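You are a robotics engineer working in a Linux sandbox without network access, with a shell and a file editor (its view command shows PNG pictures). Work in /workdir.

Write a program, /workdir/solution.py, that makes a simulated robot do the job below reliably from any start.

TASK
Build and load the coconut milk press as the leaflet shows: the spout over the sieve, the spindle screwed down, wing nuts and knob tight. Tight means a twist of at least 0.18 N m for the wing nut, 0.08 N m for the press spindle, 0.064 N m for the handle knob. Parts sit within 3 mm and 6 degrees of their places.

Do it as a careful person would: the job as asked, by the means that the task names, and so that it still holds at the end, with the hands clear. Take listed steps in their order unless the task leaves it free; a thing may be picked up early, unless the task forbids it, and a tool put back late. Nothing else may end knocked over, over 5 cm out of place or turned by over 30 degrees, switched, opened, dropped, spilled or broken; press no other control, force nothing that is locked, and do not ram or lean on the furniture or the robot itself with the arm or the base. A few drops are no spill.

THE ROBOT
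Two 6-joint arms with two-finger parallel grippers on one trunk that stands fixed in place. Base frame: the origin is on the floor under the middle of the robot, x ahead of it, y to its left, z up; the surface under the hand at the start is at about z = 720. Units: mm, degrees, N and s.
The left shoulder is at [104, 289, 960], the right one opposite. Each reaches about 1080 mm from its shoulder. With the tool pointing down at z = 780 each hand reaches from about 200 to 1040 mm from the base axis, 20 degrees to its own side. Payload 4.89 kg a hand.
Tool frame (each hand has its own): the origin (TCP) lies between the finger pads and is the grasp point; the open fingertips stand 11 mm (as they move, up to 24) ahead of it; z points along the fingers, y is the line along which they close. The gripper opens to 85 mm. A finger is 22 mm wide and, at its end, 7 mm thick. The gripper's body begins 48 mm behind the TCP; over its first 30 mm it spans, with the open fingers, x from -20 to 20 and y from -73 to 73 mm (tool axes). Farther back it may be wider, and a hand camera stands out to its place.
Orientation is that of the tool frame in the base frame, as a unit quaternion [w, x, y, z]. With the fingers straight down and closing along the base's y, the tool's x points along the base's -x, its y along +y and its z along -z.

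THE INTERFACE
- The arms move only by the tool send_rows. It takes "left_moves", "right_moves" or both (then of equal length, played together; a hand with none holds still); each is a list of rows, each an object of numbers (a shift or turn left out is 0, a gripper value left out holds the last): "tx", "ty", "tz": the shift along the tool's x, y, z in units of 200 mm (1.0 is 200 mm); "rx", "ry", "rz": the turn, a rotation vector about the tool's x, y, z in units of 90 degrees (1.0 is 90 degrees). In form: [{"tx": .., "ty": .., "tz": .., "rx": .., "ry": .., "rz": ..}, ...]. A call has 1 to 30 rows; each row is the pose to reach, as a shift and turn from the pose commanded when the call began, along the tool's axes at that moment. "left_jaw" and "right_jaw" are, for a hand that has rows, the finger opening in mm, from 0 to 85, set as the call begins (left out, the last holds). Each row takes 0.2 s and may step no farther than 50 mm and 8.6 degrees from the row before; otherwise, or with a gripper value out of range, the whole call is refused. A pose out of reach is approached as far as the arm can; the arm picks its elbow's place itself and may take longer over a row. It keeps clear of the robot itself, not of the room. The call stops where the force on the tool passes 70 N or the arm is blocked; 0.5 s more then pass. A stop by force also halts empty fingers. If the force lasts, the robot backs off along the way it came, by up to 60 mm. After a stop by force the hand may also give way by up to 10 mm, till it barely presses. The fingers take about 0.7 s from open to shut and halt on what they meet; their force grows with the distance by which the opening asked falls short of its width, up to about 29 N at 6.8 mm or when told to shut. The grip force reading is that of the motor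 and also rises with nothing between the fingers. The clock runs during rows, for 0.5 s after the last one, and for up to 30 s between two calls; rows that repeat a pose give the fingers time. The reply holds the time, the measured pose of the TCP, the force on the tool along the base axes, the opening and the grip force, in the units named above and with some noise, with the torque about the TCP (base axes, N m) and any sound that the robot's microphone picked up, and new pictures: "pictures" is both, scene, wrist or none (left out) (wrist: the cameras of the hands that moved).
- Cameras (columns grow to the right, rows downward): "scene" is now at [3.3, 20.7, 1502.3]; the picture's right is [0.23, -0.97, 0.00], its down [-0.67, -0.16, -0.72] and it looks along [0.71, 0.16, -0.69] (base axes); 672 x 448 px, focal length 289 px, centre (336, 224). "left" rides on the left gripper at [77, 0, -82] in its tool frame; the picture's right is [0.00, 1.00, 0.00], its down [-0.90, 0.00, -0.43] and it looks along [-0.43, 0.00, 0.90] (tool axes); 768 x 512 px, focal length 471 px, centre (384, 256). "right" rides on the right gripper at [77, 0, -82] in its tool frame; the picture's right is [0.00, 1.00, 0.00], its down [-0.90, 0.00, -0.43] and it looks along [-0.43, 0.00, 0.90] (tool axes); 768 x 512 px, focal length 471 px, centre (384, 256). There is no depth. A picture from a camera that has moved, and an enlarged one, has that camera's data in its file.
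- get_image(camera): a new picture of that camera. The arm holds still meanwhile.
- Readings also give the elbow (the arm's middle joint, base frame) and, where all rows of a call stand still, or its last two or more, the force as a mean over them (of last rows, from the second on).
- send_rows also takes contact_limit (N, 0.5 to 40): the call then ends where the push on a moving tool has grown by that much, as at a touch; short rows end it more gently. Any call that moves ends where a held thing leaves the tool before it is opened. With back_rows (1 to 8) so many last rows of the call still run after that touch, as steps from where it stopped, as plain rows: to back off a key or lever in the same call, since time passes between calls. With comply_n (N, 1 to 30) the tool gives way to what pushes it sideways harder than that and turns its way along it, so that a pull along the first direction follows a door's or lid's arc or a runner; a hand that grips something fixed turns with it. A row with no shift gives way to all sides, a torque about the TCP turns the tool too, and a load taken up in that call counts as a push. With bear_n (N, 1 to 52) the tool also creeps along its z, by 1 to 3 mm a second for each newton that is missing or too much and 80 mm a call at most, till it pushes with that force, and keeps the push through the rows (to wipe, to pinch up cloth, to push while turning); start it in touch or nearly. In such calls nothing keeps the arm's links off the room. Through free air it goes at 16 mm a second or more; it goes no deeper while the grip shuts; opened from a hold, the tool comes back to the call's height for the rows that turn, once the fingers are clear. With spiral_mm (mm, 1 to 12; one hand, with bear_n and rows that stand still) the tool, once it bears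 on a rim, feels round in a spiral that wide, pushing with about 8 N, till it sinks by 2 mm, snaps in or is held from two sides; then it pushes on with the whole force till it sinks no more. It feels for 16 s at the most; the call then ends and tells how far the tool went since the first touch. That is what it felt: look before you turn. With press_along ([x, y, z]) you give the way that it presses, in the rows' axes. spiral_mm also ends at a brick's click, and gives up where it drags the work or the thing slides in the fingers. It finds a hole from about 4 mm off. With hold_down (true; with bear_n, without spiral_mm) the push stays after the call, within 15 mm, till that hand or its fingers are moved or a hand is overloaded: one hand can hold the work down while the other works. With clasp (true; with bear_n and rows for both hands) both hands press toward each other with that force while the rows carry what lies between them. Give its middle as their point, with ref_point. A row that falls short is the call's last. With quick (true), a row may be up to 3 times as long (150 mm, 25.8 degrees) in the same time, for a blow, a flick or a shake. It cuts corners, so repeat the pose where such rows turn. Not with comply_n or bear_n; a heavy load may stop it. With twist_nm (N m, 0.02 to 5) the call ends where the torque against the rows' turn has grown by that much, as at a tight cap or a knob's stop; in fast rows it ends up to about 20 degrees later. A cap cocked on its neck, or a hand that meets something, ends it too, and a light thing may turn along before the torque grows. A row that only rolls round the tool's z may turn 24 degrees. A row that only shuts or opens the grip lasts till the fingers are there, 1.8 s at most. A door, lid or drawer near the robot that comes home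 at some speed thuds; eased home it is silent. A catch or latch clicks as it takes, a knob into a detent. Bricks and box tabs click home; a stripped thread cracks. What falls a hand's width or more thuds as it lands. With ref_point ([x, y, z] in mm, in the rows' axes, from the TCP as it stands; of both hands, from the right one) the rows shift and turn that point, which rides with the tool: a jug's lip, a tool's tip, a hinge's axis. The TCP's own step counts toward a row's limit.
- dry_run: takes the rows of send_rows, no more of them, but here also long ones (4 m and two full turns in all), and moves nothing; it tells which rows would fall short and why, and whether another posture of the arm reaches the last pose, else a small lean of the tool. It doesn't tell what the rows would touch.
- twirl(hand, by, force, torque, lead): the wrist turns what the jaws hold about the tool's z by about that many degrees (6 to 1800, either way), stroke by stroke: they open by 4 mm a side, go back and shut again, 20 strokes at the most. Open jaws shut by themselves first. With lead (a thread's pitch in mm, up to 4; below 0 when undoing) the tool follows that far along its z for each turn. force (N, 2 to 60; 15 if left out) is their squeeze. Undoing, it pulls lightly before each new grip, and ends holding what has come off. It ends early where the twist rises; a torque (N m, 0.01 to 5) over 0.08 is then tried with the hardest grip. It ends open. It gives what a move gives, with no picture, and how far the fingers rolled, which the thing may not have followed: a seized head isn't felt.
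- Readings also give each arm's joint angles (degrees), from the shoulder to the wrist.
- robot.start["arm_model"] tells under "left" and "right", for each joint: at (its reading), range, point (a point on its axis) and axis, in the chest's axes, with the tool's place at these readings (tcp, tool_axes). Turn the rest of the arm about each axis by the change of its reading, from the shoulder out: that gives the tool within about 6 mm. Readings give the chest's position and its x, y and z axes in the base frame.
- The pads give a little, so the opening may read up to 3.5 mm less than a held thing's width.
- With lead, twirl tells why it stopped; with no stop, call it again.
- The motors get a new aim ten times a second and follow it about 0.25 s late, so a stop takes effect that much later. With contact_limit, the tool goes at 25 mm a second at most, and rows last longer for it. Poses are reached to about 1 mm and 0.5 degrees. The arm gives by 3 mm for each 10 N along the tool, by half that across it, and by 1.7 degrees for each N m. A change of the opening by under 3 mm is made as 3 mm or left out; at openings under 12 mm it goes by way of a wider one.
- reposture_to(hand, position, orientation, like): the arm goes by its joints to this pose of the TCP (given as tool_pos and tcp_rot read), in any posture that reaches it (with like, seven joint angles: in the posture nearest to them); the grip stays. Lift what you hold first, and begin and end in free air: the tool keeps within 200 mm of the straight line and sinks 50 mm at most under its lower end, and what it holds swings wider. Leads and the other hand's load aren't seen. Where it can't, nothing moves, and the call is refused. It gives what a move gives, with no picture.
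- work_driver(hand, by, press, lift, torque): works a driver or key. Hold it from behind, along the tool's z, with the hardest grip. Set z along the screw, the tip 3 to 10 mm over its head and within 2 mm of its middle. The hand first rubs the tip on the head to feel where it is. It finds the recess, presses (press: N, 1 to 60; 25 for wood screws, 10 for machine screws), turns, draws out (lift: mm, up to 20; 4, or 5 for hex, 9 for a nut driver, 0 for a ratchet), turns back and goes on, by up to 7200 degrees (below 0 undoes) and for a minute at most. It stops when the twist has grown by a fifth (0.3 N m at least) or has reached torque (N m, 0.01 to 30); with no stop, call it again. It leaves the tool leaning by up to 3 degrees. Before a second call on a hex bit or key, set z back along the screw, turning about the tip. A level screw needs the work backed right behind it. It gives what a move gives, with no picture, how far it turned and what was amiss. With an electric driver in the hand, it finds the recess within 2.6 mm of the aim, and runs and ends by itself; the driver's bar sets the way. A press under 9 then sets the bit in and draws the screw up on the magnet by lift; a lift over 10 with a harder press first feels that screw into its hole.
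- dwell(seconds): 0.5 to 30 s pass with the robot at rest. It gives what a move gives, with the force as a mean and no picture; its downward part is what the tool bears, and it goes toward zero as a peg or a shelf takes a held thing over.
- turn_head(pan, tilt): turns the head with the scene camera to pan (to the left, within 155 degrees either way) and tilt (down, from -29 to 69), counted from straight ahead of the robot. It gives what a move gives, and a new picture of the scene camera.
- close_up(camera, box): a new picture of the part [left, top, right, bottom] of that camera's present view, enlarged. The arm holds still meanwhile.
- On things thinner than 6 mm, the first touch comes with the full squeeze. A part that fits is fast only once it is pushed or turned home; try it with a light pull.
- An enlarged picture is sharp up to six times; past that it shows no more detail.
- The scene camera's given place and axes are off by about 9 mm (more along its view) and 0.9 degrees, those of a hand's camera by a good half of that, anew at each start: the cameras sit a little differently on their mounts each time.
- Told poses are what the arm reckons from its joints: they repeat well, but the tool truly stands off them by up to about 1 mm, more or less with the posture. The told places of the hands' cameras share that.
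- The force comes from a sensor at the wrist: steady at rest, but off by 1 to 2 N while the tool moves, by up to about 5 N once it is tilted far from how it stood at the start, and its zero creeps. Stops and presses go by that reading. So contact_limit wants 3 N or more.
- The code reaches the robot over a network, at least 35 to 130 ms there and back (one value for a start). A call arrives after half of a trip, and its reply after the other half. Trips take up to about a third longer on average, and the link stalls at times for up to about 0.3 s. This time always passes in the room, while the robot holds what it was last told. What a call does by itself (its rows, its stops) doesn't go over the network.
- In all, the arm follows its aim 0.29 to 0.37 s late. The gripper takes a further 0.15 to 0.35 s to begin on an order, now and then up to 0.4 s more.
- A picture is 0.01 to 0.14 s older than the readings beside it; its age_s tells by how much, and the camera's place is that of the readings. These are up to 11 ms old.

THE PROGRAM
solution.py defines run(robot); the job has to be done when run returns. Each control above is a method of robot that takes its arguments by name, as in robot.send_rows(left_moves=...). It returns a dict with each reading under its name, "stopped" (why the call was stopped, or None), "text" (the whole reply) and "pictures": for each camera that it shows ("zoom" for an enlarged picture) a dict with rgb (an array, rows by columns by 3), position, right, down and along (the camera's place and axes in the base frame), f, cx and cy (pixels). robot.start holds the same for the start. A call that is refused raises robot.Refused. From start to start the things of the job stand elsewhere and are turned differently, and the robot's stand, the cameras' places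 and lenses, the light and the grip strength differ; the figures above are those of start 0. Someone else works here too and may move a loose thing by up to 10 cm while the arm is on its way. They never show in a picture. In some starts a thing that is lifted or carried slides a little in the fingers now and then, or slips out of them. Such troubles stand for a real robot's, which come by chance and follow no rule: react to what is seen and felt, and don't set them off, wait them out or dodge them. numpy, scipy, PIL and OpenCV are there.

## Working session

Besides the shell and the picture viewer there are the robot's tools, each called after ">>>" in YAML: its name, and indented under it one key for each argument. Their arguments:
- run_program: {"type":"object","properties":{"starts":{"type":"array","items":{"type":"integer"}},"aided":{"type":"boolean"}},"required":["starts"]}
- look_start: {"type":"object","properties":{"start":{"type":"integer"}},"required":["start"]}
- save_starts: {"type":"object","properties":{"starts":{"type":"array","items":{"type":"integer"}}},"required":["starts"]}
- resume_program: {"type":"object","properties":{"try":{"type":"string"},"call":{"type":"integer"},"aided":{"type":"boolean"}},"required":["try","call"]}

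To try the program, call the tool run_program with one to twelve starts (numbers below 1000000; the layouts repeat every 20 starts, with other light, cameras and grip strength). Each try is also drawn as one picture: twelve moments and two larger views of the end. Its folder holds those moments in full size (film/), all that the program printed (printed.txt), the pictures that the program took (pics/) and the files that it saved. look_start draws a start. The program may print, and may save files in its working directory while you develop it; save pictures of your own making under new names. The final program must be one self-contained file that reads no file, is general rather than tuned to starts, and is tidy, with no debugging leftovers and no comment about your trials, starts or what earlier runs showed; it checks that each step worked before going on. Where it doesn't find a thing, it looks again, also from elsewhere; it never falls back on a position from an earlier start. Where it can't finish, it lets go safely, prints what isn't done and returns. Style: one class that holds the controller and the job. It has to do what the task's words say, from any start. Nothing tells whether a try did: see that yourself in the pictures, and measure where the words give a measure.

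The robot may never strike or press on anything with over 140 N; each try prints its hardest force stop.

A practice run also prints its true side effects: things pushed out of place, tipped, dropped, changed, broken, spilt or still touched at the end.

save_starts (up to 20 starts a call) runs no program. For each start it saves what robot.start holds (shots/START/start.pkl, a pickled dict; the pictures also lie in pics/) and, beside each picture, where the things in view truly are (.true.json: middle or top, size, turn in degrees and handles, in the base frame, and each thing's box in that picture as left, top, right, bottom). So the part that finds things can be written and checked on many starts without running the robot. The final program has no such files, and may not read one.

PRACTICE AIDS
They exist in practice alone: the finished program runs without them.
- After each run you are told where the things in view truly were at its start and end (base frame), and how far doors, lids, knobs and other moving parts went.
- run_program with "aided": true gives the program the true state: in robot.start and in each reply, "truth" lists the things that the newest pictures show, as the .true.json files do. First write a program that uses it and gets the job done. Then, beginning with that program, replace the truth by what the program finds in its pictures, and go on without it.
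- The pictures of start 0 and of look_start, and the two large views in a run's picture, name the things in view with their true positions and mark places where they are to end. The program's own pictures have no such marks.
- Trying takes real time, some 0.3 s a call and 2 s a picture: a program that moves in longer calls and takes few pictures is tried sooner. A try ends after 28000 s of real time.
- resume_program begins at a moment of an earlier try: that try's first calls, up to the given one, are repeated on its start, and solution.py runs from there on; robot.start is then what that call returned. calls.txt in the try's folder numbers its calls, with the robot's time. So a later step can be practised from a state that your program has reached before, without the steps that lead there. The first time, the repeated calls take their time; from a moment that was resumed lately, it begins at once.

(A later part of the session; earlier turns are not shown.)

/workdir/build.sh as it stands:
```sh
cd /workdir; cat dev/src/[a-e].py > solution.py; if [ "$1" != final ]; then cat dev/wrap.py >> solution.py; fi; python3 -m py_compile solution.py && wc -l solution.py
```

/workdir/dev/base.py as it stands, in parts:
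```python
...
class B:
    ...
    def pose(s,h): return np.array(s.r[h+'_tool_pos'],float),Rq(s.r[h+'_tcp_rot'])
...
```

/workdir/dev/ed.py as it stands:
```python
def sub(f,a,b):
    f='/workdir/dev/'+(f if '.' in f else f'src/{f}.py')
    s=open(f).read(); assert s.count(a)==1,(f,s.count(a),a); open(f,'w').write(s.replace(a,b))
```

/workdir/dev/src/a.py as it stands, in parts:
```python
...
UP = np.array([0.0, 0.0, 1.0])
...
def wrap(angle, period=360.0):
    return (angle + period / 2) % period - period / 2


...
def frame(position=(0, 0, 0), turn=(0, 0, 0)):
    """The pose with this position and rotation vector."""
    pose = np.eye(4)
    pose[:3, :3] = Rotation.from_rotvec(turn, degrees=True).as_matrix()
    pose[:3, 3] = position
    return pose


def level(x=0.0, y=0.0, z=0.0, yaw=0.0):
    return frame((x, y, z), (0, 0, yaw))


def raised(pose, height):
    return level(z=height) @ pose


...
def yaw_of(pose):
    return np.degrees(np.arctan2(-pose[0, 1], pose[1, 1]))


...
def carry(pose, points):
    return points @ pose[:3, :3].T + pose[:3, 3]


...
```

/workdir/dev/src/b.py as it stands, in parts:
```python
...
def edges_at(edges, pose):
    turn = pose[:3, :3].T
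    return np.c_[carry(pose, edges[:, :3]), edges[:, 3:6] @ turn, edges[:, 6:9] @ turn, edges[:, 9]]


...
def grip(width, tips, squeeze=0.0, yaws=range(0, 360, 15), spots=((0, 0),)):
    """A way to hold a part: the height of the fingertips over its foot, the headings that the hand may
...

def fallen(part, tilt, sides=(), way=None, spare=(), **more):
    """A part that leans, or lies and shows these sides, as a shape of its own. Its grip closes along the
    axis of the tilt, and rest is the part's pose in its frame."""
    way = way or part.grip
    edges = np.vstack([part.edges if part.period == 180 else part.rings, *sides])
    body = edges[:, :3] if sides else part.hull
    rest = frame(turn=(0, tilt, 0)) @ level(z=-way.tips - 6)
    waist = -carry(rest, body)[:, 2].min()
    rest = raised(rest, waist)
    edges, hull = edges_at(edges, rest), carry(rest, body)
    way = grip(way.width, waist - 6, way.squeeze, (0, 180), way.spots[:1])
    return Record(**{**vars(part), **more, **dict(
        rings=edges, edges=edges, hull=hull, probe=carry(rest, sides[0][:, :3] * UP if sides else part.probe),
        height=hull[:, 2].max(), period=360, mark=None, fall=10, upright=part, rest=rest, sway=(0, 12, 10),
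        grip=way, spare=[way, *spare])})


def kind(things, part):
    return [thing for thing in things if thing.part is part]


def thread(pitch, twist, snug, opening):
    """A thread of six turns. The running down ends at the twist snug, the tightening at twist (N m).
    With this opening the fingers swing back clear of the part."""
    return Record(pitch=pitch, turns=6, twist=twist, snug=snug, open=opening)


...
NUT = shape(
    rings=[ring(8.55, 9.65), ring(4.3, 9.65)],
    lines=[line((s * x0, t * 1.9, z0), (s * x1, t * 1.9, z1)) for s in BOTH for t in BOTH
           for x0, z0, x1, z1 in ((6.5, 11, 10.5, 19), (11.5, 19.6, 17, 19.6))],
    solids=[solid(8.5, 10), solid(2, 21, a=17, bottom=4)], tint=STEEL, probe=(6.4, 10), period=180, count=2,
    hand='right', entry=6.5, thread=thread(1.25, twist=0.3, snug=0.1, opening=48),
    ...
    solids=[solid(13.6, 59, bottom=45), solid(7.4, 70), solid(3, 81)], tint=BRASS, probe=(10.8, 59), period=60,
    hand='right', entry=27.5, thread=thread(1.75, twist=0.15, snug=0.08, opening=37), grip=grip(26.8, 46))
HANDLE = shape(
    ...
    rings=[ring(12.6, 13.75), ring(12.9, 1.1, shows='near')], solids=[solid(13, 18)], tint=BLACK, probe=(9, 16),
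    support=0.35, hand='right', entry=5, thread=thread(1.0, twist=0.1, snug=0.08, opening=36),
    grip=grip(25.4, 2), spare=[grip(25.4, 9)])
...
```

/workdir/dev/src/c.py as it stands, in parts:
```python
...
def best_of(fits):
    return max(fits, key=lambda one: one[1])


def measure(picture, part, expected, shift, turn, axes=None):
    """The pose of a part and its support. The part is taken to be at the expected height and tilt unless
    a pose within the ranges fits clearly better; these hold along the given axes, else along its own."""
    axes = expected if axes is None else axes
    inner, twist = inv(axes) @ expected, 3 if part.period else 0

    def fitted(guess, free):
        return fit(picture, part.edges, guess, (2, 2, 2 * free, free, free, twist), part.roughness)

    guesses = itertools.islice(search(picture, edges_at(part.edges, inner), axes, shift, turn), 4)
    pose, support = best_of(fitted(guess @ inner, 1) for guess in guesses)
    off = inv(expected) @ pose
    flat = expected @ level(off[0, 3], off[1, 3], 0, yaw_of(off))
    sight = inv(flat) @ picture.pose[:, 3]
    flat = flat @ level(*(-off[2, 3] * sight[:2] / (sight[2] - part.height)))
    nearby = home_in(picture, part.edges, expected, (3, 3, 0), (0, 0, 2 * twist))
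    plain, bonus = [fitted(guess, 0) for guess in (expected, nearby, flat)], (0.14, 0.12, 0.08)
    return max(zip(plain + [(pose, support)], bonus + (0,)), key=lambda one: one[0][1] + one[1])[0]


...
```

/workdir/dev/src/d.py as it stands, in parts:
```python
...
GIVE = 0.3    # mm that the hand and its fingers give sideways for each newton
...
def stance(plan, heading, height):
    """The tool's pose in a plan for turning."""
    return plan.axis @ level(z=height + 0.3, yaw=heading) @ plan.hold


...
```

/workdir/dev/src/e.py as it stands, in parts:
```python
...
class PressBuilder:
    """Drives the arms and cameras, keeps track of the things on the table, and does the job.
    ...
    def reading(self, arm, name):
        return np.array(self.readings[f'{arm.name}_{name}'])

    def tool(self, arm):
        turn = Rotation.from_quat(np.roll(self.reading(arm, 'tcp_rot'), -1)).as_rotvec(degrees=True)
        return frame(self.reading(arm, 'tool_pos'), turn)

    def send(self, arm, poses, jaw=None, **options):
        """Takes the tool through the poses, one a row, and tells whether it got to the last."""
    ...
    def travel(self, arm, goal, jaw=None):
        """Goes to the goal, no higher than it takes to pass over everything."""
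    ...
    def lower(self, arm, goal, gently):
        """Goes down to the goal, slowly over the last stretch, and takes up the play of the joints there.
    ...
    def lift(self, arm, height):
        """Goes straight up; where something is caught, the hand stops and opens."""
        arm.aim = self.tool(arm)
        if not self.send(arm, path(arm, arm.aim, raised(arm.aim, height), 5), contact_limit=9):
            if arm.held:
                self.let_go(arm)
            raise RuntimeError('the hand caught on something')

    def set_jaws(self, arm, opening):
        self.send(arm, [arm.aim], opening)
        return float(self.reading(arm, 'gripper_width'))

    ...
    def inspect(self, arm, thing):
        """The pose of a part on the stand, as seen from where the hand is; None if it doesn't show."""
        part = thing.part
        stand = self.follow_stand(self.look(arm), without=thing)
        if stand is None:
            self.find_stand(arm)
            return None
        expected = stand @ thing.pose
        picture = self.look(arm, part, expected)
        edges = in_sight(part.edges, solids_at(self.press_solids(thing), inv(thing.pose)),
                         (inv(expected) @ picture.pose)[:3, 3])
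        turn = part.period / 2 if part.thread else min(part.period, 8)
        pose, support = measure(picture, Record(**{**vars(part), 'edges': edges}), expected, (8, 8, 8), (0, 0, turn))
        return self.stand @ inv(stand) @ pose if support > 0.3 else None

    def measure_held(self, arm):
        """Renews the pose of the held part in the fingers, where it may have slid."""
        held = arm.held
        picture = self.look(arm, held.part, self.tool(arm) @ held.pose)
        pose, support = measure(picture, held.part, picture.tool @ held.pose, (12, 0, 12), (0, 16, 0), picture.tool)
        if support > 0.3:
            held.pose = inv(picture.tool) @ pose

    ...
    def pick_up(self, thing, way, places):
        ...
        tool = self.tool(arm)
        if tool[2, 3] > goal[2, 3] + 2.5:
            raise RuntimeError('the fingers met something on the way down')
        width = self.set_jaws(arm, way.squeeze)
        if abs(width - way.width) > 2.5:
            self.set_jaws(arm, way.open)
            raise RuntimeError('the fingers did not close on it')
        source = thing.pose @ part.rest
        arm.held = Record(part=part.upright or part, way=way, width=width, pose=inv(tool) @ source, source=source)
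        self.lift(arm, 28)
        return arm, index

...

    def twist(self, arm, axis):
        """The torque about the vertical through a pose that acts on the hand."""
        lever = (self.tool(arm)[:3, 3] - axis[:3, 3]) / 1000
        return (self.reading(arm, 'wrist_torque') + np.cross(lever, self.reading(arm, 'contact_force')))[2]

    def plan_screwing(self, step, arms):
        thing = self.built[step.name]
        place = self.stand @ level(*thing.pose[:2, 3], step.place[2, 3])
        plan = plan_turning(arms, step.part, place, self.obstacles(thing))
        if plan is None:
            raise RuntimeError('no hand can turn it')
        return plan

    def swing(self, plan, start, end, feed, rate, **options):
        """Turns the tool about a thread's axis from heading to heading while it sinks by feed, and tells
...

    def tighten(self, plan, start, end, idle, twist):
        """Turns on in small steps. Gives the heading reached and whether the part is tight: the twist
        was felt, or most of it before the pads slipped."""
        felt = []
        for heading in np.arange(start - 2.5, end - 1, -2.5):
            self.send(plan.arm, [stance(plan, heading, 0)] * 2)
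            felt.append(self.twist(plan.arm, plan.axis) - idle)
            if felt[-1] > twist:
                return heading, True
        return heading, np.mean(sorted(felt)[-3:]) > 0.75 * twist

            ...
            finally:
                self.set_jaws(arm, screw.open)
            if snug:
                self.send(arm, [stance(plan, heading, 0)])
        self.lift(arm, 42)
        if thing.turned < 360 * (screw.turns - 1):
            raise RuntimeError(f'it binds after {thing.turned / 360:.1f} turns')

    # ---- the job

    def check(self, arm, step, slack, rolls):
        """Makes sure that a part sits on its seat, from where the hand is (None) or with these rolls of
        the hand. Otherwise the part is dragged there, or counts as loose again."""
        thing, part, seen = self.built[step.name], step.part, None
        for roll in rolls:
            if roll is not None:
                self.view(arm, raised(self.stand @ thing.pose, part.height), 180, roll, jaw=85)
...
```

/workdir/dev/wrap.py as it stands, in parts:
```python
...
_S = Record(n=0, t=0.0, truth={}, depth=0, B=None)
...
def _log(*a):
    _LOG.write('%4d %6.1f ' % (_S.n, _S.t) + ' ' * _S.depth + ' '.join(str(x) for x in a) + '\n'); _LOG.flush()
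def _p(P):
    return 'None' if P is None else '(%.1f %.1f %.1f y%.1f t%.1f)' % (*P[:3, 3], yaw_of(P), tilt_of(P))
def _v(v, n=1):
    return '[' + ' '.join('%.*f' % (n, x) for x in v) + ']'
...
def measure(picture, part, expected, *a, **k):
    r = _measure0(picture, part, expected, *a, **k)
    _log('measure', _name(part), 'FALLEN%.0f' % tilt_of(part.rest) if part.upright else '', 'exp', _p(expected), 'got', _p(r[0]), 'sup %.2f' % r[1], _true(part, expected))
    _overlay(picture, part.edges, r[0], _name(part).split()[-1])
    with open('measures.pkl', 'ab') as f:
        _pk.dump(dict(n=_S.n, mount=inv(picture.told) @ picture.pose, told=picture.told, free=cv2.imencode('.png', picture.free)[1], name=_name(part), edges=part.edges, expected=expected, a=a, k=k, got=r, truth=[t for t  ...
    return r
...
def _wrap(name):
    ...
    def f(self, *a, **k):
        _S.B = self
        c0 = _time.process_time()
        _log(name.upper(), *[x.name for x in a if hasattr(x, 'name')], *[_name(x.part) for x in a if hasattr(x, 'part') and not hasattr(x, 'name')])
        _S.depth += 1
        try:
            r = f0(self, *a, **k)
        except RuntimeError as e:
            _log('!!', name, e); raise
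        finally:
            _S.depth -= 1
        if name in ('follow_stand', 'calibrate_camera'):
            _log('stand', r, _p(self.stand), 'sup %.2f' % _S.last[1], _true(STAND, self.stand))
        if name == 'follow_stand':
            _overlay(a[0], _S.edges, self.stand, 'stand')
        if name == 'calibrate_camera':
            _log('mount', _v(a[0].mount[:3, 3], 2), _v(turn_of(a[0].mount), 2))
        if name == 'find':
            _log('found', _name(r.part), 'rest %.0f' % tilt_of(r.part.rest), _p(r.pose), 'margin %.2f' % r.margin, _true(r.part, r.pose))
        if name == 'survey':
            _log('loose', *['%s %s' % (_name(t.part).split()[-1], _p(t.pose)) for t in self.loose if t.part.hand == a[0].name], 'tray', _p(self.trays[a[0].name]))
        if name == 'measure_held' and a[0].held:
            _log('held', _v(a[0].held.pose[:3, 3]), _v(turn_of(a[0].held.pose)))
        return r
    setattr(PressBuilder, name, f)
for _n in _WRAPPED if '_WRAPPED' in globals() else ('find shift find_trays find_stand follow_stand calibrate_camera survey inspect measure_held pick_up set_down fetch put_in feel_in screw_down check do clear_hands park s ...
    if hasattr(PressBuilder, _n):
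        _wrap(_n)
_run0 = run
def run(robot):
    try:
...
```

View /workdir/v/a.png

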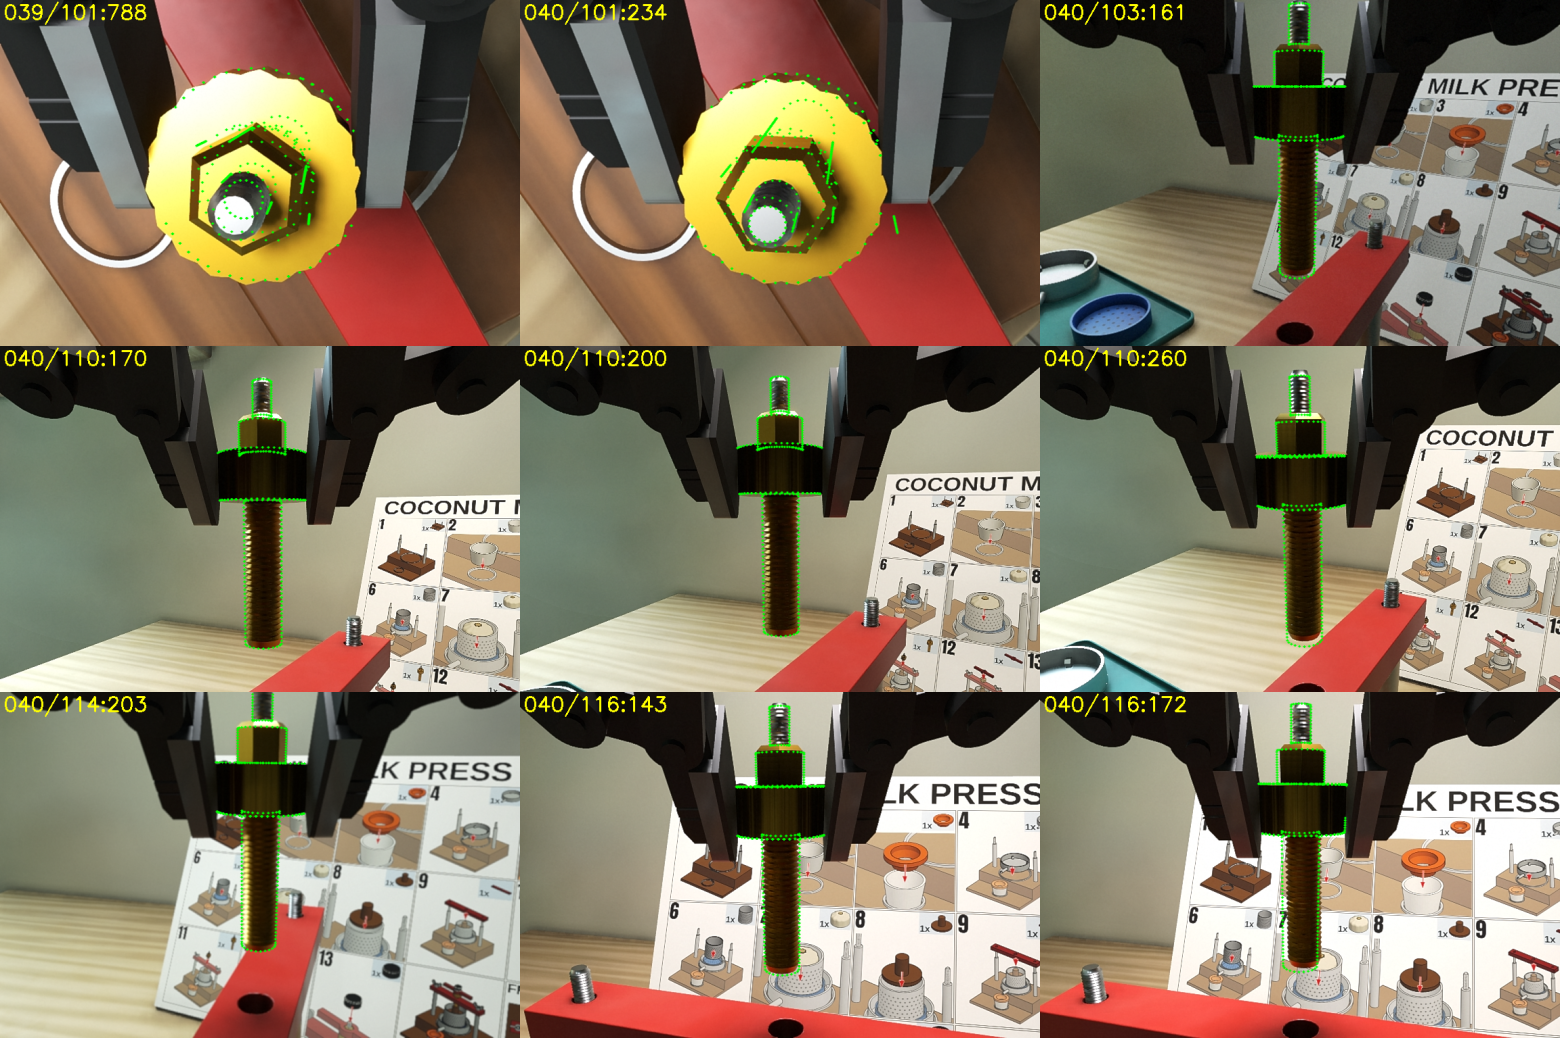

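```bash
cd /workdir/dev; python3 - <<'E'
from ed import sub
s=open('src/b.py').read()
a=s.index('def fallen('); b=s.index('def kind(')
s=s[:a]+'''def altered(part, **changes):
    return Record(**{**vars(part), **changes})


def fallen(part, tilt, sides=(), way=None, spare=(), **more):
    """A part that leans, or lies and shows these sides, as a shape of its own. Its grip closes along the
    axis of the tilt, rest is the part's pose in its frame, and in_hand is the part as it shows in that grip."""
    way = way or part.grip
    edges = np.vstack([part.edges if part.period == 180 else part.rings, *sides])
    body = edges[:, :3] if sides else part.hull
    rest = frame(turn=(0, tilt, 0)) @ level(z=-way.tips - 6)
    waist = -carry(rest, body)[:, 2].min()
    rest = raised(rest, waist)
    way = grip(way.width, waist - 6, way.squeeze, (0, 180), way.spots[:1])
    return altered(
        part, rings=edges_at(edges, rest), edges=edges_at(edges, rest), hull=carry(rest, body),
        probe=carry(rest, sides[0][:, :3] * UP if sides else part.probe), height=carry(rest, body)[:, 2].max(),
        period=360, mark=None, fall=10, upright=part, rest=rest, sway=(0, 12, 10), grip=way, spare=[way, *spare],
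        in_hand=altered(part, edges=np.vstack([part.edges, edges]), upright=part), **more)


'''+s[b:]
open('src/b.py','w').write(s)
sub('b','thread(1.75, twist=0.15,','thread(1.75, twist=0.2,')
sub('b','thread(1.0, twist=0.1,','thread(1.0, twist=0.16,')
sub('c','''    pose, support = best_of(fitted(guess @ inner, 1) for guess in guesses)
''','''    pose, support = best_of(fitted(guess @ inner, 2.5 if part.upright else 1) for guess in guesses)
    if part.upright:
        return pose, support
''')
sub('c','''    """The pose of a part and its support. The part is taken to be at the expected height and tilt unless
    a pose within the ranges fits clearly better; these hold along the given axes, else along its own."""''',
'''    """The pose of a part and its support. One that has not fallen is taken to be at the expected height and
    tilt unless a pose within the ranges fits clearly better; these hold along the given axes, else its own."""''')
sub('e',"Record(**{**vars(part), 'edges': edges})","altered(part, edges=edges)")
sub('e','measure(picture, held.part, picture.tool','measure(picture, held.model, picture.tool')
sub('e','''        arm.held = Record(part=part.upright or part, way=way, width=width, pose=inv(tool) @ source, source=source)
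''','''        arm.held = Record(part=part.upright or part, model=part.in_hand if part.upright else part, way=way,
                          width=width, pose=inv(tool) @ source, source=source)
''')
s=open('src/e.py').read()
a=s.index('    def tighten('); b=s.index('    # ---- the job')
s=s[:a]+'''    def grasp(self, plan, way, heading, height):
        """Shuts the fingers on a threaded part, and moves the axis of the turn to where it pulls them."""
        idle = self.reading(plan.arm, 'contact_force')
        if abs(self.set_jaws(plan.arm, way.squeeze) - way.width) > 3:
            raise RuntimeError('the fingers did not close on it')
        pull = (self.reading(plan.arm, 'contact_force') - idle)[:2]
        if norm(pull) > 1.5:
            plan.axis = level(*(GIVE * pull).clip(-1.5, 1.5)) @ plan.axis
            self.send(plan.arm, [stance(plan, heading, height)])

    def run_down(self, plan, part, start, feed, slowly):
        """One stroke down the thread. Gives the heading reached and whether the twist has risen. The
        sensor's offset changes along the stroke of a leaning tool, which calls for a wider limit."""
        limit = part.thread.snug if slowly or plan.upright else 0.25
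        self.grasp(plan, part.grip, start, feed)
        if self.swing(plan, start, plan.last, feed, 6 if slowly else 23.5, twist_nm=limit):
            return plan.last, False
        return start - (start + 10 - yaw_of(self.tool(plan.arm))) % 360 + 10, True

    def tighten(self, plan, part, heading, start):
        """Goes back from heading to start, noting what the sensor shows with open fingers, and turns the
        part on in small steps. Gives the heading reached and whether it is tight: the twist was felt, or
        most of it before the pads slipped, and it goes when the fingers open."""
        screw, ends, idle, felt = part.thread, (max(plan.last, start - 45), start), [], []
        self.send(plan.arm, [stance(plan, heading, 0)])
        for one, other in zip((heading, *ends), ends):
            self.swing(plan, one, other, 0.0, 23.5)
            idle.append(self.twist(plan, other))
        self.grasp(plan, part.grip, start, 0)
        for heading in np.arange(start - 2.5, ends[0] - 1, -2.5):
            felt.append(self.twist(plan, heading) - np.interp(heading, ends, idle))
            if felt[-1] > screw.twist:
                break
        peak = felt[-1] if felt[-1] > screw.twist else np.mean(sorted(felt)[-3:])
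        self.set_jaws(plan.arm, screw.open)
        left = self.twist(plan, heading) - np.interp(heading, ends, idle)
        return heading, peak - max(left, 0) > 0.75 * screw.twist

    def screw_down(self, arm, step):
        """Runs a part down its thread, stroke by stroke, and tightens it by the twist that is felt."""
        thing, part, screw = self.built[step.name], step.part, step.part.thread
        plan, heading, snug, tight = self.plan_screwing(step, [arm]), None, False, False
        most = max(thing.turned, 360 * screw.turns) + 720
        while not tight:
            if thing.turned > most:
                raise RuntimeError('it does not get tight')
            start = plan.first - (plan.first - yaw_of(self.stand @ thing.pose)) % 180 if part is NUT else plan.first
            feed = screw.pitch * (start - plan.last) / 360 + 0.3
            if heading is None:
                self.travel(arm, stance(plan, start, feed + 42), screw.open)
                self.lower(arm, stance(plan, start, feed), 3)
                if self.tool(arm)[2, 3] > stance(plan, start, feed)[2, 3] + 2:
                    raise RuntimeError('the fingers met something on the way down')
                self.send(arm, [stance(plan, start, feed)])
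            elif not snug:
                self.swing(plan, heading, start, -feed, 23.5)
            try:
                if snug:
                    (heading, tight), snug = self.tighten(plan, part, heading, start), False
                else:
                    near_end = thing.turned + start - plan.last > 360 * screw.turns - 90
                    heading, snug = self.run_down(plan, part, start, feed, near_end)
            finally:
                self.set_jaws(arm, screw.open)
            thing.turned += start - heading
            thing.pose = thing.pose @ level(yaw=heading - start)
            thing.pose[2, 3] = step.place[2, 3] + screw.pitch * max(screw.turns - thing.turned / 360, 0)
        self.lift(arm, 42)
        if thing.turned < 360 * (screw.turns - 0.5):
            raise RuntimeError(f'it binds after {thing.turned / 360:.1f} turns')

'''+s[b:]
a=s.index('    def twist('); b=s.index('    def plan_screwing')
s=s[:a]+'''    def twist(self, plan, heading):
        """Takes the tool to a heading and gives the torque about the thread's axis that acts on it there."""
        arm = plan.arm
        self.send(arm, [stance(plan, heading, 0)] * 2)
        lever = (self.tool(arm)[:3, 3] - plan.axis[:3, 3]) / 1000
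        return (self.reading(arm, 'wrist_torque') + np.cross(lever, self.reading(arm, 'contact_force')))[2]

'''+s[b:]
open('src/e.py','w').write(s)
E
grep -n "def swing" -A9 src/e.py; cd ..; sed -i "s/feel_in screw_down/tighten screw_down/" dev/wrap.py; python3 - <<'E'
s=open('/workdir/dev/wrap.py').read()
s=s.replace("        if name == 'find':","        if name == 'tighten':\n            _log('tight', r, 'felt', _v(_S.tw[:2], 2), _v(_S.tw[2:][-7:], 2)); _S.tw = []\n        if name == 'find':")
s=s.replace("_run0 = run\n","""_S.tw = []
_twist0 = PressBuilder.twist
def _twist(self, *a):
    r = _twist0(self, *a); _S.tw.append(r); return r
PressBuilder.twist = _twist
_run0 = run
""")
s=s.replace("_log('stand', r, _p(self.stand)","_log('stand', r is not None, _p(self.stand)")
open('/workdir/dev/wrap.py','w').write(s)
E
bash build.sh
```

```text
510:    def swing(self, plan, start, end, feed, rate, **options):
511-        """Turns the tool about a thread's axis from heading to heading while it sinks by feed, and tells
512-        whether it got there."""
513-        count = int(abs(end - start) / (rate if plan.upright else min(rate, 8))) + 1
514-        shares = np.linspace(0, 1, count + 1)[1:]
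515-        heights = (1 - shares) * feed if feed > 0 else -shares * feed
516-        poses = [stance(plan, start + share * (end - start), height) for share, height in zip(shares, heights)]
517-        return self.send(plan.arm, poses, **options)
518-
519-    def grasp(self, plan, way, heading, height):
1545 solution.py
```

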